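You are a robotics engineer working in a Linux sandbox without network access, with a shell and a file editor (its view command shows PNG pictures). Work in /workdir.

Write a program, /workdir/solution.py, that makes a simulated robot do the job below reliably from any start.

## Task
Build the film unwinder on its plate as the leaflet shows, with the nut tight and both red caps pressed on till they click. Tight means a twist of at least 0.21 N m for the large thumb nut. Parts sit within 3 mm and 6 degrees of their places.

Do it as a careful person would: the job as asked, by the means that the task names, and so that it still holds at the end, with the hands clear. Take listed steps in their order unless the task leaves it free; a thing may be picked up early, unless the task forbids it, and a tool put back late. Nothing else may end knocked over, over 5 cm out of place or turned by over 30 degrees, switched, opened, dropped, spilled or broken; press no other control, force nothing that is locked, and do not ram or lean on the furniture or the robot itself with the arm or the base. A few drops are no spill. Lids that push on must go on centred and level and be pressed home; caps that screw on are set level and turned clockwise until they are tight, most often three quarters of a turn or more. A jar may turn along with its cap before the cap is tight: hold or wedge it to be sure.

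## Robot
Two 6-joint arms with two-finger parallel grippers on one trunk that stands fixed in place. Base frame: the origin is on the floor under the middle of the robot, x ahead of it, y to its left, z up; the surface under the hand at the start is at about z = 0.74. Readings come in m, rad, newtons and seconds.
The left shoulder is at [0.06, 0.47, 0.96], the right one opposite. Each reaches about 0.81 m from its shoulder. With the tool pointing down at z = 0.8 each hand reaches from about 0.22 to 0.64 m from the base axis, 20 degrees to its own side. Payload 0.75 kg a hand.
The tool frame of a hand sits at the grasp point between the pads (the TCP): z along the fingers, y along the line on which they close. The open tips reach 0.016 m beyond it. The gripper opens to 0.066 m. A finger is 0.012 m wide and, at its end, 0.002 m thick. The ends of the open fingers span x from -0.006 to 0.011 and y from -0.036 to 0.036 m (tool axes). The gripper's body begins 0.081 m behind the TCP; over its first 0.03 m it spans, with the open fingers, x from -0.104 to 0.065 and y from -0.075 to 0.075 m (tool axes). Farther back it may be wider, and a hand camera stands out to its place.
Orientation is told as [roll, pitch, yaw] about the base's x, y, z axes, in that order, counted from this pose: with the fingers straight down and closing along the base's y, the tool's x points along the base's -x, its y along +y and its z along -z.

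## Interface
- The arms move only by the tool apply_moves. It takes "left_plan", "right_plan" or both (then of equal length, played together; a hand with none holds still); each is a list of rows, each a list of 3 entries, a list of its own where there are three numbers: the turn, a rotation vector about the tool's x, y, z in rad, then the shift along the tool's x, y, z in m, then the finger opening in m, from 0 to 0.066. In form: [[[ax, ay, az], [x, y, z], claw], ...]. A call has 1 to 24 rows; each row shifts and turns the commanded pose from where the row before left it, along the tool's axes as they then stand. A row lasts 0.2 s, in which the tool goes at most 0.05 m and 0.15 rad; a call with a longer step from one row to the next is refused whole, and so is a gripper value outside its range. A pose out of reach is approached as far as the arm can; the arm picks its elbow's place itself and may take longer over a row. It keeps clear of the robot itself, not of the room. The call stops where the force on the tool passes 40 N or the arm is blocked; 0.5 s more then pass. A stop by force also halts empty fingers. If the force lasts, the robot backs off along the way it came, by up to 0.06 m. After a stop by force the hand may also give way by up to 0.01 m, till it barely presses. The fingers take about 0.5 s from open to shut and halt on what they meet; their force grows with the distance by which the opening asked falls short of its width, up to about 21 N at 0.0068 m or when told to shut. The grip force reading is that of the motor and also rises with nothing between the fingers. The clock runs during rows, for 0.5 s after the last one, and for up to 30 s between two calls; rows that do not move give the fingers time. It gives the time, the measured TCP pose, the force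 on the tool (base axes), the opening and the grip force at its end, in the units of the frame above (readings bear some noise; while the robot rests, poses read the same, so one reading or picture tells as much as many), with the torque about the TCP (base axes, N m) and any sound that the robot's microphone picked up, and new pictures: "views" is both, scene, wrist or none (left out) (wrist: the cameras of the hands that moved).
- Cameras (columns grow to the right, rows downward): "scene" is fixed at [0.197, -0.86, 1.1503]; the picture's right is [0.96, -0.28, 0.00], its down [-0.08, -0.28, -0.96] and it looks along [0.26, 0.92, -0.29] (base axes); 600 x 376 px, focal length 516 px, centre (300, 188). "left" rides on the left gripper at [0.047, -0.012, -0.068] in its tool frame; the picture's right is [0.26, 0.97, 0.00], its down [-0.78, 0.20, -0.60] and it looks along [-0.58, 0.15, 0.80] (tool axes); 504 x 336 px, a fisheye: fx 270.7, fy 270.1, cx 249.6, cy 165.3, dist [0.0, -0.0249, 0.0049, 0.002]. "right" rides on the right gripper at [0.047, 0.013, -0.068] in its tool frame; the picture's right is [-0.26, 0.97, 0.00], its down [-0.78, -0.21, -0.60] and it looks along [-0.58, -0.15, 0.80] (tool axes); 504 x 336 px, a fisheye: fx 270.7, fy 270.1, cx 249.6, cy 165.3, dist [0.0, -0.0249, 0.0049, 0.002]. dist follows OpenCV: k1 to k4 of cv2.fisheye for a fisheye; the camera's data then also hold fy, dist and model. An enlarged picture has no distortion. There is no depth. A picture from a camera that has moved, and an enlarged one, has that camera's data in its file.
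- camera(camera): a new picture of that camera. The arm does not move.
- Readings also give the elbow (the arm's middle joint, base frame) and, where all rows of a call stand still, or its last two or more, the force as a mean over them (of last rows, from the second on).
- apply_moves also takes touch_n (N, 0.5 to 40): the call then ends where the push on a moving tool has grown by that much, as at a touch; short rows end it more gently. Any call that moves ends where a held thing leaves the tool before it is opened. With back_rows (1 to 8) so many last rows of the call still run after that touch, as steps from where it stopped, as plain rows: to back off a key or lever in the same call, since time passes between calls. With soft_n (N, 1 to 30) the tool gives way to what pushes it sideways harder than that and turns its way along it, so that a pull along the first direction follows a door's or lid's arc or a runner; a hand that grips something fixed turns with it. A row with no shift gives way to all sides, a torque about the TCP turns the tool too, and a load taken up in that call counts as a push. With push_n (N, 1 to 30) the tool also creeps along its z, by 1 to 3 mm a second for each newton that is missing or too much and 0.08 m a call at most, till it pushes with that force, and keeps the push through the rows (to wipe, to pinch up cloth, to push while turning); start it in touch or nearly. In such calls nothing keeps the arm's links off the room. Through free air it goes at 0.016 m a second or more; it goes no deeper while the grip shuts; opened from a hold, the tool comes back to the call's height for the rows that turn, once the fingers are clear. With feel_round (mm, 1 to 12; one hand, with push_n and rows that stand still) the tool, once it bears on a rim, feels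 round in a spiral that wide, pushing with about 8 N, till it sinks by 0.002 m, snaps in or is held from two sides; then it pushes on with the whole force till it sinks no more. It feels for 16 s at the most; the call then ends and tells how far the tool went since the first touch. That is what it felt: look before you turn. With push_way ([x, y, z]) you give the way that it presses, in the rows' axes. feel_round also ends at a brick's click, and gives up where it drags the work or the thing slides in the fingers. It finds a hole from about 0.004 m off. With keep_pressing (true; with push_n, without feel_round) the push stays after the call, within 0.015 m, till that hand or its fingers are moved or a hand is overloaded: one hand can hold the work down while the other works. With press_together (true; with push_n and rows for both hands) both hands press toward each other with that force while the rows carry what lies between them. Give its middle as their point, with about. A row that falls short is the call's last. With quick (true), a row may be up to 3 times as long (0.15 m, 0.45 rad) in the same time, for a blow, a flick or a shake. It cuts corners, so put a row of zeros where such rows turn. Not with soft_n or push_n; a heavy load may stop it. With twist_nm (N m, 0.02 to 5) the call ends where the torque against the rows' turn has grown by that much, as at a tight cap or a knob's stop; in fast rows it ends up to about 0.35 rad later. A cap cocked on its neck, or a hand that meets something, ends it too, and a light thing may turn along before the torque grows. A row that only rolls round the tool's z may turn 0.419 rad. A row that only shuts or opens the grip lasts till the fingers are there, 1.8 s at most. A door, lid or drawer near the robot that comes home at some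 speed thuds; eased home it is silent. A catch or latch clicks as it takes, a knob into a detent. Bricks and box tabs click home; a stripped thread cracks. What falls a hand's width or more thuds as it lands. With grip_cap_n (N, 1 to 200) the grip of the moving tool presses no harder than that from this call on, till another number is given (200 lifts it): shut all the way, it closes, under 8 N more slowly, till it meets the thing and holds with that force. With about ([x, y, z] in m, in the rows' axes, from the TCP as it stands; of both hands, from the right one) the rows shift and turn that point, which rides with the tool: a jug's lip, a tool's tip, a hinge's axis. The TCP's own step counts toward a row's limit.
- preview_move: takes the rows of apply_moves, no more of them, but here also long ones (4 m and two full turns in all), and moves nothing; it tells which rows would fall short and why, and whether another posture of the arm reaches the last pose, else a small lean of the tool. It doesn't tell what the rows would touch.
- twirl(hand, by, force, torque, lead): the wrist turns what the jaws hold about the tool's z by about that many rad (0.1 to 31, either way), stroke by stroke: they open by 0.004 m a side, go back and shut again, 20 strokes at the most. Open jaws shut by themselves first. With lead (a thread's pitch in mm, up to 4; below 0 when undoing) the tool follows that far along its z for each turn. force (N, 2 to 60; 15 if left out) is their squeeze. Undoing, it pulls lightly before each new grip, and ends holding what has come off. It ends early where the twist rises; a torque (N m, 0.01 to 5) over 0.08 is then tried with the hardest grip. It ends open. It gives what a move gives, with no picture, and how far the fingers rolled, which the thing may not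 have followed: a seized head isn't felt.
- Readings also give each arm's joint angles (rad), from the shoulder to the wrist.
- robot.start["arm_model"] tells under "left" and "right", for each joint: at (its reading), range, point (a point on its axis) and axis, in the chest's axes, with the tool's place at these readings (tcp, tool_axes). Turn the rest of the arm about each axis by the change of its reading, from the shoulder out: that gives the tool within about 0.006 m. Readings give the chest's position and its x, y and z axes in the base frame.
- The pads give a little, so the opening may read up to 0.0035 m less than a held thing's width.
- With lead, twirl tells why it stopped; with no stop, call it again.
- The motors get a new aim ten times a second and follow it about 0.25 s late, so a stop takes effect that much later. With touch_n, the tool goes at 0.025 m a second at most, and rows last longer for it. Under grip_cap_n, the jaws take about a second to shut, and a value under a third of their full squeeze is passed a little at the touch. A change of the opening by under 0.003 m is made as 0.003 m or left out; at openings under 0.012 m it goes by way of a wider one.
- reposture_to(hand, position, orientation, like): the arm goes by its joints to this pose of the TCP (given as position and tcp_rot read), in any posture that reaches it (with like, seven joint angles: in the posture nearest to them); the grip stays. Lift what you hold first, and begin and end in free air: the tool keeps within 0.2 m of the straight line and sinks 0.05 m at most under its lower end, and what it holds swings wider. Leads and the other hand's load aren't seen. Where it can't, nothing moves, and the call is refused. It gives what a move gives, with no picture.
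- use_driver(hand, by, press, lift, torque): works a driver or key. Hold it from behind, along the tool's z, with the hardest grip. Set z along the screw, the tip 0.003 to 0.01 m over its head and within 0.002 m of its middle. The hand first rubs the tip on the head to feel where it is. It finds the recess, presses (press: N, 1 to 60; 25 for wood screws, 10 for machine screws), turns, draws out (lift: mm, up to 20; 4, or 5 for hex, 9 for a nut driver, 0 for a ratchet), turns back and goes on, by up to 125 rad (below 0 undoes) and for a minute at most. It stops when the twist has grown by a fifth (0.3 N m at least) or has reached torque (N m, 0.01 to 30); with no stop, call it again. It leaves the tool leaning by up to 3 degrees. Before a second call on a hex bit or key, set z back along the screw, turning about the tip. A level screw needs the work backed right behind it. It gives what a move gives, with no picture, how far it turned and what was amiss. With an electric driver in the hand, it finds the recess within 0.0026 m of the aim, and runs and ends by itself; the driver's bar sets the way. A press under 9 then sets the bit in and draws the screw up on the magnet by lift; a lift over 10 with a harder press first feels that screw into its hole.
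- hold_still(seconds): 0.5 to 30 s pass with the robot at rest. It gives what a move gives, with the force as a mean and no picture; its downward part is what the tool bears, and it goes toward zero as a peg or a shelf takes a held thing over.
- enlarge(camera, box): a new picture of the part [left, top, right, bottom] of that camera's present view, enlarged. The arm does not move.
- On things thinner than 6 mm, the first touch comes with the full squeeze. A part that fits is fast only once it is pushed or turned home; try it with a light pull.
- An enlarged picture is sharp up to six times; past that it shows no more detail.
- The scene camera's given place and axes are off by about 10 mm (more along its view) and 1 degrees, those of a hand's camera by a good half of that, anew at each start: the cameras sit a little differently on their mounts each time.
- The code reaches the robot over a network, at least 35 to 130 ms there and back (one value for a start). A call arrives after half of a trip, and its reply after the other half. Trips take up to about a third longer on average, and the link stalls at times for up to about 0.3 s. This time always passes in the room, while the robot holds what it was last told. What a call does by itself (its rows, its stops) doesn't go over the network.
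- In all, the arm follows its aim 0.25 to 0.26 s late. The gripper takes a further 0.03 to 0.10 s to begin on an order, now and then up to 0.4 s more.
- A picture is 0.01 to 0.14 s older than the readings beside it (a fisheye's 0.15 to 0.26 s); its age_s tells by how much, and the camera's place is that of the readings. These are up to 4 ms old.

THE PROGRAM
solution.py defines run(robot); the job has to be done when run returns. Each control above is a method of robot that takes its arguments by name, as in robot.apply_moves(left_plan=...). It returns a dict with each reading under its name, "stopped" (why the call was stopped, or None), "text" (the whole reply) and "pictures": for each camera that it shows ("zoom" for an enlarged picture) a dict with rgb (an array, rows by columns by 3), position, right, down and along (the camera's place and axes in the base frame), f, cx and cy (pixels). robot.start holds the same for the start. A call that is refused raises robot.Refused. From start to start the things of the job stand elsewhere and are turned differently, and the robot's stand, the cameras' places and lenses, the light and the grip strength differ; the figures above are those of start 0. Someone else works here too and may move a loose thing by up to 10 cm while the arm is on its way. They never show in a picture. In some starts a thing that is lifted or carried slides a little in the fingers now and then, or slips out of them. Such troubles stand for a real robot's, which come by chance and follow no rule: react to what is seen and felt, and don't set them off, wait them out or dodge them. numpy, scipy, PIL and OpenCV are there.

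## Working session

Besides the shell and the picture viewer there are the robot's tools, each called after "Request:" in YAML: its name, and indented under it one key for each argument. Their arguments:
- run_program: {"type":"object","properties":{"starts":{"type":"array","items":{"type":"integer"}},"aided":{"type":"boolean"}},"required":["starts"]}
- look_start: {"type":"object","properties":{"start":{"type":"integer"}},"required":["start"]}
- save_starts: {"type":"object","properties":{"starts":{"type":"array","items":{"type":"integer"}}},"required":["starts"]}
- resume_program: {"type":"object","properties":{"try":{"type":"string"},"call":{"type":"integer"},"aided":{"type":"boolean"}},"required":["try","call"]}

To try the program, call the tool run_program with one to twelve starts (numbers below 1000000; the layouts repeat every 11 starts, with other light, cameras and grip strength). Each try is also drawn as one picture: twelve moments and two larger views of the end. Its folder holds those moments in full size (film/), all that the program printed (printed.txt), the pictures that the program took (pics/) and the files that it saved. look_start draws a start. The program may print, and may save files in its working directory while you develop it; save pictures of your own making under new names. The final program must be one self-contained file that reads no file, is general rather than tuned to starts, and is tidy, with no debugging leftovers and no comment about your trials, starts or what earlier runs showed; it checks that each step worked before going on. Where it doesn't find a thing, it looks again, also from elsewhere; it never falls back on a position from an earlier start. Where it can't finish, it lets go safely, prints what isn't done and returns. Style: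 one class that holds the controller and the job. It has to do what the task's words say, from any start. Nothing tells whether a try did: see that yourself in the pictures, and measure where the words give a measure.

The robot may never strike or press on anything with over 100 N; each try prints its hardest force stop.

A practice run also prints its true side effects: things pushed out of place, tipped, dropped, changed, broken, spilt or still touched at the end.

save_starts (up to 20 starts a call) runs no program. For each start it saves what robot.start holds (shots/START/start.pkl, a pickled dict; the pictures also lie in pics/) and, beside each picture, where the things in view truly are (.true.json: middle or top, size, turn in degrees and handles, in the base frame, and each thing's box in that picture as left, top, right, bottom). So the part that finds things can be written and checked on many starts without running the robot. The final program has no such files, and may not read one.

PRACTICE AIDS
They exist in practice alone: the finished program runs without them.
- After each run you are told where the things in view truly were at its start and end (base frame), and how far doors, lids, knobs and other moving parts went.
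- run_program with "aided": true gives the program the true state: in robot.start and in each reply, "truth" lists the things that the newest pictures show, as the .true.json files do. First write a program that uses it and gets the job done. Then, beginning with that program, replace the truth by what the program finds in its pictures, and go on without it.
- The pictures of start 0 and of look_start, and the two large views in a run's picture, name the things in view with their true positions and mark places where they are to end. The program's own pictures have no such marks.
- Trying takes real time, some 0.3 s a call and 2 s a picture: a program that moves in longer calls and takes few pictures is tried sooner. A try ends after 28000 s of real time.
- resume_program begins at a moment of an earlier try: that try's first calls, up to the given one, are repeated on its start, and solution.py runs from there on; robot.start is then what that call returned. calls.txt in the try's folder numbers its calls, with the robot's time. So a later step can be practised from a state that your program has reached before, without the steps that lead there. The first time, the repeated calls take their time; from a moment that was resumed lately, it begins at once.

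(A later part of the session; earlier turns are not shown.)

```bash
cd /workdir; cat src/a_head.py src/g_job.py src/h_hand.py
```

```text
"""Builds the film unwinder on its plate, in the order of the leaflet.

Each arm first calibrates its joints and its camera against the plate and its own fingertips. Every part is
then found, measured between the fingers, threaded onto its post under closed-loop control, and checked.
Poses are 4x4 matrices, lengths metres, angles radians.
"""
from functools import partial
from types import SimpleNamespace

import cv2
import numpy as np

MM = 1e-3
UP = np.array([0.0, 0.0, 1.0])
TABLE = 0.74
CELL = 2 * MM                                  # of maps of the bench
BENCH_AREA = (0.1, 0.8, -0.56, 0.46)           # x from, x to, y from, y to
PLATFORM_EDGE, PLATFORM_TOP = 0.174, 0.84      # of the robot's own stand
BACK_ROW = 0.66                                # from this x on, what stands on the bench hides what is behind it
CARRY_HEIGHT = TABLE + 0.092                   # of a carried part's foot

# The plate, in its own frame: origin in the middle of its top, y towards the spindle.
PLATE_HALF = (59.15 * MM, 91.1 * MM)
PLATE_THICKNESS = 8 * MM
SPINDLE_AT = (0.0, 35 * MM)
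POSTS_AT = ((-33 * MM, -62 * MM), (33 * MM, -62 * MM))
MARK_RADIUS = 15 * MM
SPINDLE_TOP, POST_TOP = 65 * MM, 54 * MM
NUT_SEAT, PITCH = 55.5 * MM, 1.25 * MM
TIGHT, FIRM, HARD = 0.21, 0.27, 0.4            # twists, in N m: asked for, aimed at, and not to be passed
CAP_PUSH = 24.0                                # newtons, at most

# Colours, as boxes of hue (degrees from -60), saturation and value, in pictures balanced on the bench's colour.
BENCH_COLOUR = np.array([0.655, 1.0, 1.26])
BENCH = [(188, 224, 0.32, 0.67, 0.15, 1.0)]
TAN = [(21, 39, 0.3, 0.75, 0.1, 1.0)]
ORANGE = [(8, 25, 0.52, 1.0, 0.15, 1.0), (8, 38, 0.33, 1.0, 0.96, 1.0)]
BLUE = [(195, 222, 0.68, 1.0, 0.3, 1.0), (180, 230, 0.03, 1.0, 0.96, 1.0)]
CARD = [(26, 55, 0.14, 0.55, 0.15, 1.0)]
BRASS = [(35, 125, 0.25, 1.0, 0.1, 1.0), (35, 75, 0.1, 1.0, 0.93, 1.0)]
BLACK = [(-60, 300, 0.0, 0.3, 0.0, 0.48), (-60, 300, 0.0, 1.0, 0.0, 0.19)]
WHITE = [(-60, 300, 0.0, 0.3, 0.45, 1.0)]
RED = [(-55, 8, 0.3, 1.0, 0.15, 1.0)]
BLOWN_OUT = 245                                # level of green from which glare leaves bare metal no colour


def kind_of_part(name, tints, solid, bore, grip, rims=(), smooth=True):
    """A part, in millimetres and standing on its foot.

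    solid: its cylinders (radius, bottom, top);
    grip: the width between the fingers, their depth below the top and their distance from the axis;
    rims: further circles that show (radius, height); smooth: whether its flanks have a clean outline.
    """
    solid, (width, depth, offset) = np.array(solid) * MM, np.array(grip) * MM
    return SimpleNamespace(name=name, tints=tints, solid=solid, bore=bore * MM,
                           rims=np.array(rims) * MM, smooth=smooth, width=width, depth=depth, offset=offset,
                           radius=solid[:, 0].max(), height=solid[:, 2].max())


WASHER = kind_of_part("brake washer", TAN, [(20, 0, 8)], 6.5, (40, 7, 0))
HUB = kind_of_part("roll hub", ORANGE, [(52, 0, 3), (13, 3, 32)], 6.5, (26, 9.5, 0))
ROLL = kind_of_part("film roll", BLUE, [(52, 0, 30)], 38, (14, 10, 45), rims=[(40.1, 30)])
DISC = kind_of_part("clamp disc", BLACK, [(46, 0, 3), (13, 3, 15)], 6.5, (26, 9.5, 0))
NUT = kind_of_part("thumb nut", BRASS, [(14.2, 0, 14)], 4.3, (29.5, 10, 0), smooth=False)
WHITE_ROLLER = kind_of_part("white roller", WHITE, [(11, 0, 44)], 4.5, (22, 18, 0))
BLACK_ROLLER = kind_of_part("black roller", BLACK, [(11, 0, 44)], 4.5, (22, 18, 0))
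CAP = kind_of_part("red cap", RED, [(9, 0, 12), (6, 14.9, 15)], 0, (18, 11.5, 0))

# The arm.
HANDS = ("left", "right")
JOINTS = [0, 1, 3, 4, 5, 6]                    # the joints that move, among the seven that are read
SHOULDER = 1
WRIST_TO_TCP = 0.2
UPPER_ARM, FOREARM = 0.306, 0.3
LONGEST_REACH = 0.596                          # shoulder to wrist
LEANS = np.arange(-0.3, 0.91, 0.075)
HEADINGS = np.arange(-2.4, 2.41, 0.15)
# Friction gives each joint a dead band: the shoulder's by its edges going up and down, the others by half its width.
SHOULDER_LEADS = (-0.034, 0.007)
PLAY = np.array([2.2, 0, 4.0, 2.0, 2.5, 2.5]) * 1e-3
LEAST_TURN_ROUND = np.array([0.7, 5, 1.5, 0.6, 0.9, 0.9]) * 1e-3
USUAL_LEADS = np.array([(-4, -40, -6, -10, -12, -8), (4, 12, 14, 10, 6, 8)]) * 1e-3
LARGEST_LEADS = np.array([(-30, -70, -60, -80, -80, -200), (30, 80, 60, 80, 80, 200)]) * 1e-3
DOWNWARD = np.diag([-1.0, 1.0, -1.0])
FULL_OPENING = 0.066
SQUEEZE = 9 * MM                               # by how much the opening asked falls short of a part's width
TRAVEL_HEIGHT = 0.87
FRICTION_PUSH, TOUCH = 3.0, 5.0                # newtons: read while going down freely, and beyond that at a touch
RELAY_COST = 4.0
PECKS, MISHAPS = 8, 8                          # how many to bear, at one shoulder and with one part
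# How a part may have slid in the fingers: along the tool's x and z in millimetres, and round its y.
SLIDES = [(0, 0, 0), (0, 5, 0), (0, -5, 0), (5, 0, 0), (-5, 0, 0), (0, 0, 0.2), (0, 0, -0.2), (0, 9, 0)]
FISHEYE_FOCAL, FISHEYE_CENTRE = 270.0, np.array([252.0, 168.0])
SURVEY_SHIFTS = ((0, 0), (0.04, 0.07), (-0.03, -0.07))
# Postures over the plate: turn of the heading, lean, height and opening. A post is searched from a slant,
# since from straight above the mark round its foot looks like a roller.
PLATE_VIEWS = [(0, 0, 0.95, 0.066), (0.5, 0.3, 0.9, 0.05), (0, 0.5, 0.88, 0.04), (-0.5, 0.15, 0.92, 0.066),
               (0, 0.2, 0.87, 0.055)]
POST_VIEWS = [(turn, 0.2, 0.93, FULL_OPENING) for turn in (0, 0.6, -0.6)]

# A finger, in the tool frame: its tip, and how its sides spread with the distance behind the tip.
TIP_X = (-3.0 * MM, 6.8 * MM)
TIP_Z = 15.9 * MM
TIP_THICKNESS = 2 * MM
SPREAD_BACK, SPREAD_FRONT, SPREAD_OUT, SPREAD_IN = 0.353, 0.207, 0.417, 0.096
# Boxes in the tool frame, each as x from, x to, y to either side, z from, z to: rail, camera and bracket.
HAND_BOXES = np.array([(-40, 25, 75, -111, -81), (40, 65, 33, -105, -68), (-120, -65, 30, -150, -100)]) * MM

# Spread of an arm's unknowns: joint offsets, sag under gravity, place and turn of the camera on its mount.
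CALIBRATION_SPREAD = np.r_[[0.04] * 6, 0.03, 0.03, 0.03, 0.05, 0.05, [0.007] * 3, [0.007] * 3]


    # ----------------------------------------------------------------------------------------------- survey

    def look_at(self, arm, place, radius):
        """A close picture of a place."""
        local = carried(inverse(self.tool(arm) @ self.true_mount(arm, arm.calibration)), place)
        middle = FISHEYE_CENTRE + FISHEYE_FOCAL * np.arctan2(np.hypot(*local[:2]), local[2]) * unit(local[:2])
        half = min(FISHEYE_FOCAL * np.arctan2(radius, np.linalg.norm(local)), 200)
        middle = np.clip(middle, 30, 2 * FISHEYE_CENTRE - 30)
        room = np.minimum(np.minimum(middle, 2 * FISHEYE_CENTRE - middle), half)
        return self.look(arm, np.r_[middle - room, middle + room])

    def hidden(self, view, points, but=None):
        """Which points are hidden in a view by the fingers, by parts other than the given one, or by its post."""
        hidden = behind_fingers(view, points)
        if but is not None:
            foot = self.seat(but, 0)
            hidden |= behind_cylinder(view.camera[:3, 3] - foot, points - foot, 4.5 * MM, 0, self.top_of(but))
        for part in self.parts:
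            if part is not but and part.frame is not None:
                frame = view.tool @ part.held if part is view.arm.load else part.frame
                hidden |= behind_placed_part(view, part.kind, frame, points, 1.5 * MM)
        return hidden

    def rise(self, arm, height):
        """Straight up, unless the tool is that high already."""
        tool = self.tool(arm)
        if tool[2, 3] < height - 5 * MM:
            self.glide(arm, [raised(tool, height - tool[2, 3])])

    def park(self, arm):
        if not arm.parked:
            self.rise(arm, 0.93)
            self.glide(arm, [pose((0.27, 0.35 * arm.side, 1.0), tool_axes(-0.4 * arm.side, 0))], 0.045)
            arm.parked = True

    def engage(self, arm):
        """Clears the bench for one arm."""
        for other in self.arms.values():
            if other is not arm:
                self.park(other)
        arm.parked = False

    def overview(self, shift):
        """Pictures of the whole bench from both hands."""
        views = []
        for arm in sorted(self.arms.values(), key=lambda each: each.parked):
            self.rise(arm, 0.93)
            for x, lean in ((0.3, 0.0), (0.44, 0.1)):
                place = (x + shift[0], 0.15 * arm.side - 0.05 + shift[1], 1.04)
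                self.glide(arm, [pose(place, tool_axes(-0.1 * arm.side, lean))], 0.045, FULL_OPENING)
                views.append(self.look(arm, (70, 0, 430, 200)))
            arm.parked = False
        return views

    def locate_plate(self, views):
        """Finds the plate's outline in the overview, and from close by which way round it lies."""
        for view in views:
            self.sight_fingers(view)
        score, guess, view = max((find_plate(self.locate(view), BENCH_AREA) + (view,) for view in views),
                                 key=lambda each: each[0])
        if score < 0.5:
            return False
        guess = self.fit_plate(view, guess, (16, 8, 4)).frame
        for arm in sorted(self.arms.values(), key=lambda each: np.linalg.norm(guess[:3, 3] - each.shoulder)):
            view = self.view_plate(arm, guess[:3, 3], *PLATE_VIEWS[0])
            frame, side = find_black_mark(view, self.fit_plate(view, guess, (40, 20, 10, 5, 3)).frame)
            if frame is not None:
                self.black_side = side
                self.plate = turned_to(np.r_[frame[:2, 3], TABLE + PLATE_THICKNESS], bearing(frame[:3, 0]))
                if self.sight_plate(view, frame, (8, 4, 3)):
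                    return True
                self.plate = self.black_side = None
        return False

    def view_plate(self, arm, place, turn, lean, height, opening):
        """A picture of a place on the plate, from a posture over it."""
        self.engage(arm)
        axes = tool_axes(bearing(place - arm.shoulder) + turn, lean)
        sight = unit(axes @ (-0.22, 0, 1))
        goal = holding(arm.mount[:3, 3], axes, place + sight * (height + 0.06 - place[2]) / sight[2])
        self.glide(arm, [raised(goal, height - goal[2, 3])], opening=opening)
        view = self.look(arm, (85, 0, 415, 240))
        self.sight_fingers(view)
        return view

    def calibrate_arm(self, arm):
        views = []
        for posture in PLATE_VIEWS + PLATE_VIEWS:
            view = self.view_plate(arm, self.plate[:3, 3], *posture)
            if self.sight_plate(view, self.plate, (40, 20, 10, 5, 3)):
                views.append(view)
            if len(views) == len(PLATE_VIEWS):
                return views
        raise Mishap(f"the {arm.hand} arm could not be calibrated on the plate")

    def take_stock(self, views):
        """Finds the loose parts in the views, and maps what else stands on the bench.

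        A place counts less where it adjoins something large, or where a closer look has already failed.
        A part that the views don't show keeps the place at which it was last seen.
        """
        views = [self.locate(view) for view in views]
        covered = covered_cells(views)
        _, labels, blobs, _ = cv2.connectedComponentsWithStats(np.uint8(covered))
        areas = np.where(covered, blobs[labels, cv2.CC_STAT_AREA], 0) * CELL ** 2
        wanting, found = [part for part in self.parts if not part.fitted], []
        for kind in {part.kind.name: part.kind for part in wanting}.values():
            found += [(score, frame, kind) for score, frame in find_parts(views, kind, BENCH_AREA)]
            found += [(0.55, part.frame, kind) for part in wanting if part.kind is kind and part.frame is not None]

        def merit(score, frame, kind):
            doubts = sum(name == kind.name and apart(frame, at) < 15 * MM for name, at in self.mistaken)
            joined = areas[cell_of(frame[:3, 3])] > 12 * kind.radius * (kind.radius + kind.height)
            return (score - 0.25 * joined + 4 * kind.radius) / (1 + doubts)

        for part in wanting:
            part.frame = None
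        for _, frame, kind in sorted(found, key=lambda each: -merit(*each)):
            part = next((part for part in wanting if part.kind is kind and part.frame is None), None)
            clear = all(apart(frame, other.frame) > max(other.kind.radius, kind.radius)
                        for other in self.parts if other.frame is not None)
            if part is not None and clear and frame[0, 3] > PLATFORM_EDGE and not self.on_plate(frame[:3, 3]):
                part.frame = frame
        self.clutter = np.full(covered.shape, TABLE, np.float32)
        self.clutter = clutter_heights(covered & (cv2.dilate(self.heights(), disc_of(10 * MM)) < TABLE + MM))

    def on_plate(self, place):
        return (np.abs(carried(inverse(self.plate), place)[:2]) < PLATE_HALF).all()

    def heights(self, but=None, post=None):
        """A map of how high things stand, without one part and the post that it goes on."""
        heights = self.clutter.copy()
        heights[:cell_of((PLATFORM_EDGE - 4 * MM, 0))[0]] = PLATFORM_TOP
        corners = carried(self.plate, np.array([(-1, -1, 0), (1, -1, 0), (1, 1, 0), (-1, 1, 0)]) * (*PLATE_HALF, 0))
        cv2.fillConvexPoly(heights, np.int32(cell_of(corners)[::-1]).T.copy(), float(self.plate[2, 3]))
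        for at, top in [(SPINDLE_AT, SPINDLE_TOP)] + [(at, POST_TOP) for at in POSTS_AT]:
            if at != post:
                add_cylinder(heights, carried(self.plate, (*at, 0)), 5 * MM, self.plate[2, 3] + top)
        for part in self.parts:
            if part is not but and part.frame is not None and not (part.fitted and part.post == post):
                for radius, _, top in part.kind.solid:
                    add_cylinder(heights, part.frame[:3, 3], radius, part.frame[2, 3] + top)
        return heights

    def survey(self):
        """Finds the plate and the parts, and calibrates both arms."""
        for shift in SURVEY_SHIFTS:
            views = self.overview(shift)
            if self.locate_plate(views):
                break
        else:
            raise Mishap("the plate was not found")
        for arm in sorted(self.arms.values(), key=lambda each: each.parked):
            views += self.calibrate_arm(arm)
        black, white = POSTS_AT[self.black_side], POSTS_AT[1 - self.black_side]
        steps = [(WASHER, SPINDLE_AT, 0), (HUB, SPINDLE_AT, 8), (ROLL, SPINDLE_AT, 11), (DISC, SPINDLE_AT, 41),
                 (NUT, SPINDLE_AT, 63.5), (WHITE_ROLLER, white, 0), (BLACK_ROLLER, black, 0),
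                 (CAP, white, 45), (CAP, black, 45)]
        self.parts = [SimpleNamespace(kind=kind, post=post, level=level * MM, frame=None, held=None, tries=[],
                                      strokes=[], twists=[], clicked=False, fitted=False)
                      for kind, post, level in steps]
        self.take_stock(views)
        return True

    # --------------------------------------------------------------------------------------------- handling

    def seat(self, part, level=None):
        """The place on a part's post at a level over the plate; without one, where the part is to come to rest."""
        return carried(self.plate, (*part.post, part.level if level is None else level))

    def from_seat(self, part, frame):
        """How far a frame lies beside a part's seat, and how far above."""
        offset = frame[:3, 3] - self.seat(part)
        return np.linalg.norm(offset[:2]), offset[2]

    def costs(self, part, place, post=None):
        top = self.plate[2, 3] + SPINDLE_TOP + 8 * MM if post else CARRY_HEIGHT
        return grip_costs(self.arms.values(), part.kind, place, max(top - place[2], 0), self.heights(part, post))

    def free_places(self, part):
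        room = cv2.distanceTransform(np.uint8(self.heights(part) < TABLE + MM), cv2.DIST_L2, 5) * CELL
        places = np.array([(x, y, TABLE) for x in np.arange(0.29, 0.5, 0.02) for y in np.arange(-0.3, 0.21, 0.02)])
        places = places[room[cell_of(places)] > part.kind.radius + 15 * MM]
        return places[::len(places) // 30 + 1]

    def plan(self, part):
        """How to take a part to its seat or, if no one grip reaches both, to a free place on the way."""
        taking, leaving = self.costs(part, part.frame[:3, 3]), self.costs(part, self.seat(part), part.post)
        if part.kind is NUT:
            leaving = {way: np.max([np.roll(row, shift) for shift in range(7)], axis=0) for way, row in leaving.items()}
        for tried in part.tries:
            discourage(taking, tried.way, tried.taking)
            discourage(leaving, tried.way, tried.leaving)
        best = best_transfer(taking, leaving)
        best.stop = None
        if best.cost > RELAY_COST + 1:
            for stop in self.free_places(part):
                between = self.costs(part, stop)
                first = best_transfer(taking, between)
                first.cost, first.stop = first.cost + best_transfer(between, leaving).cost + RELAY_COST, stop
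                best = min(best, first, key=lambda each: each.cost)
        if not np.isfinite(best.cost):
            self.doubt(part, "is out of reach")
        return best

    def doubt(self, part, reason):
        self.mistaken.append((part.kind.name, part.frame))
        part.frame = None
        raise Mishap(f"the {part.kind.name} {reason}")

    def lower(self, arm, goal, point, step, slack=0.0):
        """Lowers the tool onto the goal, steering a point of it on the way. False if it meets something first.

        Sideways misses within the slack are left alone: there a post does the guiding.
        The lowest pose is kept as the arm's touch.
        """
        if apart(self.within_reach(arm, goal), goal) > MM:
            raise Mishap(f"the {arm.hand} arm does not reach that far")
        free, easy = [FRICTION_PUSH] * 2, (arm.aim, arm.way)
        for _ in range(40):
            miss, arm.touch = self.miss(arm, goal, point), self.tool(arm)
            if miss[2] > -0.5 * MM:
                return True
            off = np.linalg.norm(miss[:2]) + 1e-9
            down = min(step, max(-0.5 * miss[2], 1.5 * MM))
            self.correct(arm, np.r_[0.6 * miss[:2] * max(1 - slack / off, 0), -down, 0.6 * miss[3:]], point)
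            push = self.force(arm)[2] - np.median(free)
            sank = self.miss(arm, goal, point)[2] - miss[2] > 0.5 * down
            if push > (2.5 * TOUCH if sank else TOUCH):
                break
            if sank and push < TOUCH:
                free.append(self.force(arm)[2])
                easy = (arm.aim, arm.way)
        arm.touch = self.tool(arm)
        self.ease_off(arm, *easy)
        return False

    def peck(self, arm, goal, point):
        """Lifts a part off what it touched, sets it down again over the goal and rubs it round. True if it sinks."""
        easy, level = (arm.aim, arm.way), carried(arm.touch, point)[2]
        over = np.r_[self.miss(arm, goal, point)[:2], level - carried(self.tool(arm), point)[2]]
        shifts = [(over[2] + 3 * MM) * UP] + [over + height * MM * UP for height in (3, 3, 1, -1, -2)]
        shifts += list(arc_edge(over - 3 * MM * UP, 0.9 * MM, 8, None)[0]) + [over - 3 * MM * UP]
        self.follow(arm, [arm.angles + self.fine_step(arm, shift, point) for shift in shifts])
        if carried(self.tool(arm), point)[2] < level - 1.2 * MM:
            return True
        self.ease_off(arm, *easy)
        return False

    def best_fit(self, view, part, guesses, spread, span):
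        """The best fit of a part from a number of guesses; a very good one ends the search."""
        fits = []
        for guess, reach in [(guess, reach) for guess in guesses for reach in (span, 0)]:
            fits.append(fit_part(view, part.kind, guess, spread, reach, lambda points: self.hidden(view, points, part)))
            if fits[-1].share > 0.85:
                break
        fit = max(fits, key=lambda each: each.share * min(each.count, 60))
        return fit.frame if fit.share > 0.55 and fit.count > 35 else None

    def measure(self, arm, part):
        """Finds a standing part in a close picture, to a fraction of a millimetre."""
        kind, (x, y) = part.kind, part.frame[:2, 3]
        view = self.look_at(arm, carried(part.frame, (0, 0, kind.height / 2)), kind.radius + kind.height / 2 + 25 * MM)
        found = find_parts([view], kind, (x - 0.09, x + 0.09, y - 0.09, y + 0.09))
        guesses = [part.frame] + [frame for _, frame in found if np.linalg.norm(frame[:2, 3] - (x, y)) < 0.03]
        frame = self.best_fit(view, part, guesses, [0.01, 0.01, 0.003, 0.015, 0.015, 0.001], 10 * MM)
        if frame is None:
            self.doubt(part, "is not where it was seen")
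        part.frame = pose(frame[:3, 3])

    def inspect(self, arm, part, level):
        """Looks for a part on its post, first near a level. True if it is there."""
        kind = part.kind
        view = self.look_at(arm, self.seat(part, level + kind.height / 2), kind.radius + kind.height / 2 + 25 * MM)
        levels = [level, *np.arange(part.level, self.top_of(part) + MM, 7 * MM)]
        part.frame = self.best_fit(view, part, [pose(self.seat(part, each)) for each in levels],
                                   [0.002, 0.002, 0.004, 0.05, 0.05, 0.001], 5 * MM)
        return self.on_post(part)

    def on_post(self, part):
        return part.frame is not None and self.from_seat(part, part.frame)[0] < 5 * MM

    @staticmethod
    def top_of(part):
        return SPINDLE_TOP if part.post == SPINDLE_AT else POST_TOP

    def approach(self, arm, part, grip, heading):
        """Measures a part from a safe height and from just above, and goes down round it with open fingers."""
        pad, over = (0, 0, TIP_Z), part.kind.depth + 22 * MM

        def goal(height=0.0):
            return turned_to(part.frame[:3, 3] + height * UP, heading) @ grip

        self.engage(arm)
        self.rise(arm, TRAVEL_HEIGHT)
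        height = max(TRAVEL_HEIGHT - goal()[2, 3], over + 15 * MM)
        self.glide(arm, [goal() @ pose((0, 0, height / goal()[2, 2]))], 0.045, FULL_OPENING)
        self.measure(arm, part)
        self.glide(arm, [goal(height), goal(over + 8 * MM)], opening=finger_gap(part.kind))
        self.settle(arm, goal(over), pad, 3 * MM, 4 * MM, 4 * MM)
        self.measure(arm, part)
        self.settle(arm, goal(over - 8 * MM), pad, 1.5 * MM, 3 * MM, 8 * MM)
        self.lower(arm, goal(), pad, 6 * MM)
        if self.miss(arm, goal(), pad)[2] < -3 * MM:
            self.clutter = grown(self.clutter)
            raise Mishap(f"the hand met something at the {part.kind.name}")
        self.settle(arm, goal(), pad, 1.0 * MM, 3 * MM, 3 * MM, 4)

    def grip(self, arm, part, grip, heading):
        self.set_opening(arm, part.kind.width - SQUEEZE)
        arm.load, part.held = part, inverse(self.tool(arm)) @ turned_to(part.frame[:3, 3], heading)
        part.held[1, 3] = inverse(grip)[1, 3]
        self.check_hold(arm)

    def holds(self, arm):
        return abs(self.width(arm) + 1.5 * MM - arm.load.kind.width) < 3 * MM

    def check_hold(self, arm):
        if not self.holds(arm):
            raise Mishap(f"the {arm.load.kind.name} is not held")

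    def held_frame(self, arm):
        return self.tool(arm) @ arm.load.held

    def is_seated(self, arm):
        """Whether the held part is so far down its post that it may be let go."""
        beside, above = self.from_seat(arm.load, self.held_frame(arm))
        return beside < 3 * MM and above < MM and (arm.load.clicked or arm.load.kind is not CAP)

    def lift(self, arm, height=CARRY_HEIGHT):
        """Raises the held part's foot to a height."""
        self.rise(arm, self.tool(arm)[2, 3] + height - self.held_frame(arm)[2, 3])
        self.check_hold(arm)

    def gauge(self, arm):
        """Measures how the part sits between the fingers. False if it can't be made out."""
        part, kind = arm.load, arm.load.kind
        view = self.look_at(arm, carried(self.held_frame(arm), (0, 0, kind.height / 2)),
                            kind.radius + kind.height / 2 + 12 * MM)
        self.check_hold(arm)
        pad = pose((np.mean(TIP_X), 0, TIP_Z - 4 * MM))
        slides = [pose((x * MM, 0, z * MM), rotation([0, turn, 0])) for x, z, turn in SLIDES]
        frame = self.best_fit(view, part, [view.tool @ pad @ slide @ inverse(pad) @ part.held for slide in slides],
                              [0.003] * 3 + [0.06, 0.06, 0.001], 4 * MM)
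        if frame is not None:
            part.held = inverse(view.tool) @ frame
        return frame is not None

    def carrying(self, arm, place, heading):
        """The tool pose that stands the held part upright at a place."""
        return turned_to(place, heading) @ inverse(arm.load.held)

    def carry(self, arm, place, heading):
        self.glide(arm, [self.carrying(arm, np.r_[place[:2], max(CARRY_HEIGHT, place[2])], heading)])
        if place[2] < CARRY_HEIGHT - 0.03:
            self.glide(arm, [self.carrying(arm, place + 8 * MM * UP, heading)])
        self.settle(arm, self.carrying(arm, place, heading), arm.load.held[:3, 3], 2 * MM, 4 * MM, 5 * MM)
        self.check_hold(arm)

    def let_go(self, arm):
        part, arm.load = arm.load, None
        part.frame = pose((self.tool(arm) @ part.held)[:3, 3])
        self.set_opening(arm, finger_gap(part.kind) - 2 * MM)

    def withdraw(self, arm):
        tool = self.tool(arm)
        self.glide(arm, [raised(tool, 8 * MM), raised(tool, 30 * MM)], 0.01)

    def put_down(self, arm, place, heading):
        self.carry(arm, place + 15 * MM * UP, heading)
        self.gauge(arm)
        goal = self.within_reach(arm, self.carrying(arm, place - 15 * MM * UP, heading))
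        self.lower(arm, goal, arm.load.held[:3, 3], 4 * MM)
        self.let_go(arm)
        self.withdraw(arm)

    def thread_on(self, arm, part, heading):
        """Lowers the held part over its post until it rests at its level."""
        hover = self.top_of(part) + 13 * MM
        for _ in range(3):
            self.lift(arm, self.seat(part, hover)[2])
            self.carry(arm, self.seat(part, hover), heading)
            self.sight_plate(self.look_at(arm, self.plate[:3, 3], 0.13), self.plate, (8, 4, 3))
            if not self.gauge(arm):
                raise Mishap(f"the {part.kind.name} sits badly in the fingers")
            goal = self.carrying(arm, self.seat(part, hover), heading)
            self.settle(arm, goal, part.held[:3, 3], MM, 10 * MM, 7 * MM, 6)
            if self.work_down(arm, part, heading):
                return
        raise Mishap(f"the {part.kind.name} does not go on")

    def work_down(self, arm, part, heading):
        """Lowers a part past the post's tip and shoulder, pecking round where it catches. True at its level."""
        foot, deepest = part.held[:3, 3], part.level - 4 * MM
        guided = max(self.top_of(part) - 18 * MM, deepest)

        def over(axis, level):
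            return self.carrying(arm, np.r_[axis[:2], self.plate[2, 3] + level], heading)

        for index in range(PECKS):
            axis = self.seat(part) + rotation(2.4 * index * UP) @ (0.8 * MM * np.sqrt(max(index - 1, 0)), 0, 0)
            if index == 0 or self.peck(arm, over(axis, 0), foot):
                if self.lower(arm, over(axis, guided), foot, 2.5 * MM, 0.2 * MM):
                    self.lower(arm, over(self.held_frame(arm)[:3, 3], deepest), foot, 5 * MM, MM)
                self.check_hold(arm)
                beside, above = self.from_seat(part, arm.touch @ part.held)
                if above < (2.5 if part.kind is NUT else 5) * MM:
                    return beside < 5 * MM
        return False
```

```bash
cd /workdir; python3 dev/grid.py v/a.png 052_start96001:268 052_start96001:270 052_start96001:299 052_start96001:303 052_start96001:307 052_start96001:326 052_start96001:329 052_start96001:332 2>&1 | tail -3; sed -n 262,296p runs/052_start96001/calls.txt | cut -c1-120; cat dev/grid.py
```

```text
262 251.7 s apply_moves
263 253.7 s apply_moves
264 255.1 s apply_moves
265 256.1 s hold_still
266 256.2 s enlarge
267 257.5 s apply_moves
268 259.1 s apply_moves
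269 260.1 s hold_still
270 260.2 s enlarge
271 261.6 s apply_moves
272 262.4 s apply_moves
273 263.5 s hold_still
274 263.6 s enlarge
275 264.4 s apply_moves
276 265.1 s apply_moves
277 265.9 s apply_moves
278 266.7 s apply_moves
279 267.5 s apply_moves
280 268.3 s apply_moves
281 269.1 s apply_moves
282 269.8 s apply_moves
283 270.6 s apply_moves
284 271.4 s apply_moves
285 272.6 s apply_moves
286 274.6 s apply_moves
287 275.8 s apply_moves
288 276.7 s apply_moves
289 277.6 s reposture_to
290 279.4 s apply_moves
291 280.4 s hold_still
292 280.5 s enlarge
293 281.6 s hold_still
294 281.7 s enlarge
295 283.7 s apply_moves
296 284.8 s hold_still
import sys, cv2, numpy as np
ims = []
for a in sys.argv[2:]:
    run, n = a.split(':'); im = cv2.imread(f'/workdir/runs/{run}/pics/{int(n):03d}_zoom.png'); s = 380 / max(im.shape[:2])
    im = cv2.resize(im, None, fx=s, fy=s, interpolation=cv2.INTER_AREA); o = np.zeros((380, 380, 3), np.uint8); o[:im.shape[0], :im.shape[1]] = im[:380, :380]
    cv2.putText(o, run[-5:] + ':' + n, (5, 18), 0, .6, (0, 255, 255), 2); ims.append(o)
while len(ims) % 4: ims.append(np.zeros_like(ims[0]))
cv2.imwrite(sys.argv[1], np.vstack([np.hstack(ims[i:i + 4]) for i in range(0, len(ims), 4)]))
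```

```bash
cd /workdir; cat src/i_fast.py
```

```text
    # -------------------------------------------------------------------------------------------- fastening

    def snapped(self, since):
        return any(word in sound for sound in self.sounds[since:] for word in ("snap", "click"))

    def press_cap(self, arm, cap, since):
        """Pushes the held cap down, step by step, until it is heard to click."""
        easy = (arm.aim, arm.way)
        for _ in range(20):
            if self.snapped(since) or self.force(arm)[2] > CAP_PUSH:
                break
            self.correct(arm, np.r_[-1.5 * MM * UP, 0, 0, 0], cap.held[:3, 3])
        self.ease_off(arm, *easy)
        cap.clicked = self.snapped(since)
        if not cap.clicked:
            raise Mishap("the red cap did not click")

    def start_nut(self, arm, nut, heading):
        """Turns the held nut into the thread, keeping it centred and lightly pressed."""
        foot, place = nut.held[:3, 3], self.seat(nut, self.held_frame(arm)[2, 3] - self.plate[2, 3])
        for turned in np.arange(0.1, 0.95, 0.1):
            miss = self.miss(arm, self.carrying(arm, place, heading - turned), foot)
            miss[2] = np.clip((self.force(arm)[2] - FRICTION_PUSH - 3) * 0.25 * MM, -1.5 * MM, 1.5 * MM)
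            self.correct(arm, miss * (0.6, 0.6, 1, 1, 1, 1), foot)
        if not self.is_seated(arm):
            raise Mishap("the thumb nut did not take the thread")

    def swing(self, arm, place, grip, first, last):
        """Turns the hand about the spindle from one heading to another."""
        headings = np.linspace(first, last, int(abs(first - last) / 0.098) + 2)[1:]
        self.glide(arm, [turned_to(place, heading) @ grip for heading in headings])

    @staticmethod
    def is_tight(nut):
        """Whether the twists felt show it, despite their noise: the lower they are, the more of them it takes."""
        return any(np.sum(np.array(nut.twists) > twist) >= count for twist, count in ((HARD, 1), (FIRM, 3), (TIGHT, 8)))

    def wring(self, arm, nut, place, grip, stroke):
        """One stroke in short steps, till the nut is tight or the fingers skid round it. Gives the last heading."""
        headings = np.linspace(stroke.first, stroke.last, int((stroke.first - stroke.last) / 0.15) + 2)
        for first, last in zip(headings, headings[1:]):
            self.swing(arm, place, grip, first, last)
            nut.twists.append(self.twist(arm))
            skidded = apart(self.tool(arm), turned_to(place, last) @ grip) > 4.5 * MM
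            if self.is_tight(nut) or skidded and max(nut.twists[-3:]) > TIGHT / 1.5:
                break
        return last

    def tighten(self, nut):
        """Runs the nut down stroke by stroke, measuring it between them, until it is down and tight."""
        costs = self.costs(nut, self.seat(nut, NUT_SEAT), nut.post)
        for tried in nut.strokes:
            discourage(costs, tried.way, tried.first)
        stroke = best_stroke(costs)
        if stroke is None:
            raise Mishap("there is no room to turn the thumb nut")
        nut.strokes.append(stroke)
        hand, lean, side = stroke.way
        arm, grip, pad = self.arms[hand], grip_pose(NUT, lean, side), (0, 0, TIP_Z)
        advance = PITCH * (stroke.first - stroke.last) / (2 * np.pi)
        self.approach(arm, nut, grip, stroke.first)
        levels = []
        while len(levels) < 20 * MM / advance:
            levels.append(nut.frame[2, 3] - self.plate[2, 3])
            place, heading = self.seat(nut, levels[-1]), stroke.last
            self.grip(arm, nut, grip, stroke.first)
            if levels[-1] > NUT_SEAT + advance + 0.8 * MM:
                self.swing(arm, place - MM * UP, grip, stroke.first, stroke.last)
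            else:
                heading = self.wring(arm, nut, place, grip, stroke)
            self.let_go(arm)
            if self.is_tight(nut):
                return self.withdraw(arm)
            self.swing(arm, place, grip, heading, stroke.first)
            self.settle(arm, turned_to(place, stroke.first) @ grip, pad, 1.5 * MM, 3 * MM, 4 * MM, 4)
            if not self.inspect(arm, nut, levels[-1]):
                raise Mishap("the thumb nut left the spindle")
        raise Mishap("the thumb nut does not get tight")

    # ---------------------------------------------------------------------------------------------- the job

    def search(self, part):
        """Looks for a part on its post, if it has been held, then over the whole bench; both from several places."""
        arm = min(self.arms.values(), key=lambda each: np.linalg.norm(self.seat(part) - each.shoulder))
        for posture in POST_VIEWS if part.held is not None else ():
            self.view_plate(arm, self.seat(part, 0), *posture)
            if self.inspect(arm, part, part.level):
                return
        self.searches += 1
        self.take_stock(self.overview(SURVEY_SHIFTS[self.searches % len(SURVEY_SHIFTS)]))
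        if part.frame is None:
            raise Mishap(f"the {part.kind.name} was not found")

    def mount(self, part):
        """Takes a part to its post, or to a free place on the way there."""
        plan = self.plan(part)
        hand, lean, side = plan.way
        arm, grip = self.arms[hand], grip_pose(part.kind, lean, side)
        part.tries.append(plan)
        self.approach(arm, part, grip, plan.taking)
        self.grip(arm, part, grip, plan.taking)
        self.lift(arm)
        if plan.stop is not None:
            return self.put_down(arm, plan.stop, plan.leaving)
        since = len(self.sounds)
        self.thread_on(arm, part, plan.leaving)
        if part.kind is NUT:
            self.start_nut(arm, part, plan.leaving)
        elif part.kind is CAP:
            self.press_cap(arm, part, since)
        self.let_go(arm)
        self.withdraw(arm)
        if not self.inspect(arm, part, part.level):
            raise Mishap(f"the {part.kind.name} is not seen on its post")

    def is_home(self, part):
        """Whether a part was last seen down on its seat and, if it is a cap, was heard to click."""
        down = self.on_post(part) and self.from_seat(part, part.frame)[1] < 2.5 * MM
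        return down and (part.clicked or part.kind is not CAP)

    def advance(self, part):
        """Does what a part needs next. True once it is fitted."""
        if part.fitted:
            return True
        if part.frame is None:
            self.search(part)
        elif part.kind is NUT and self.on_post(part):
            self.tighten(part)
            part.fitted = True
        elif self.is_home(part):
            part.frame, part.fitted = pose(self.seat(part)), True
        else:
            self.mount(part)
        return part.fitted

    def unload(self, arm):
        """Frees a hand of its part: where it is, if it is seated or has slipped, else at a free place."""
        part = arm.load
        if not self.holds(arm):
            self.let_go(arm)
            part.frame = None
        elif self.is_seated(arm) or part.kind is NUT and self.on_post(part):
            self.let_go(arm)
        else:
            self.lift(arm)
            self.regain(arm)
            rows = [(self.costs(part, place)[part.tries[-1].way], place) for place in self.free_places(part)]
            if not rows:
                raise Mishap(f"there is no free place for the {part.kind.name}")
            row, place = min(rows, key=lambda each: each[0].min())
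            self.put_down(arm, place, HEADINGS[row.argmin()])

    def recover(self):
        """After a mishap, empties both hands and takes them up into free air."""
        for arm in self.arms.values():
            if arm.load is not None:
                self.unload(arm)
            self.rise(arm, TRAVEL_HEIGHT + 0.02)
            self.regain(arm)

    def persist(self, step):
        """Repeats a step until it says that it is done, recovering from mishaps. Gives up after too many."""
        mishaps, upset = [], False
        for _ in range(4 * MISHAPS):
            try:
                if upset:
                    self.recover()
                    upset = False
                if step():
                    return
            except Mishap as mishap:
                print(f"Mishap: {mishap}.")
                mishaps.append(mishap)
                upset = True
                if len(mishaps) >= MISHAPS:
                    raise
        raise Mishap("the work makes no progress")

    def clear_hands(self):
        self.recover()
        for arm in self.arms.values():
            self.park(arm)
        return True

    def build(self):
        try:
            self.persist(self.survey)
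            for part in self.parts:
                self.persist(partial(self.advance, part))
            print("The film unwinder is built.")
        except Mishap as mishap:
            missing = [part.kind.name for part in self.parts if not part.fitted] or ["all parts"]
            print(f"Giving up: {mishap}. Not fitted: {', '.join(missing)}.")
        try:
            self.persist(self.clear_hands)
        except Mishap as mishap:
            print(f"The hands could not be parked: {mishap}.")


def run(robot):
    UnwinderBuilder(robot).build()
```

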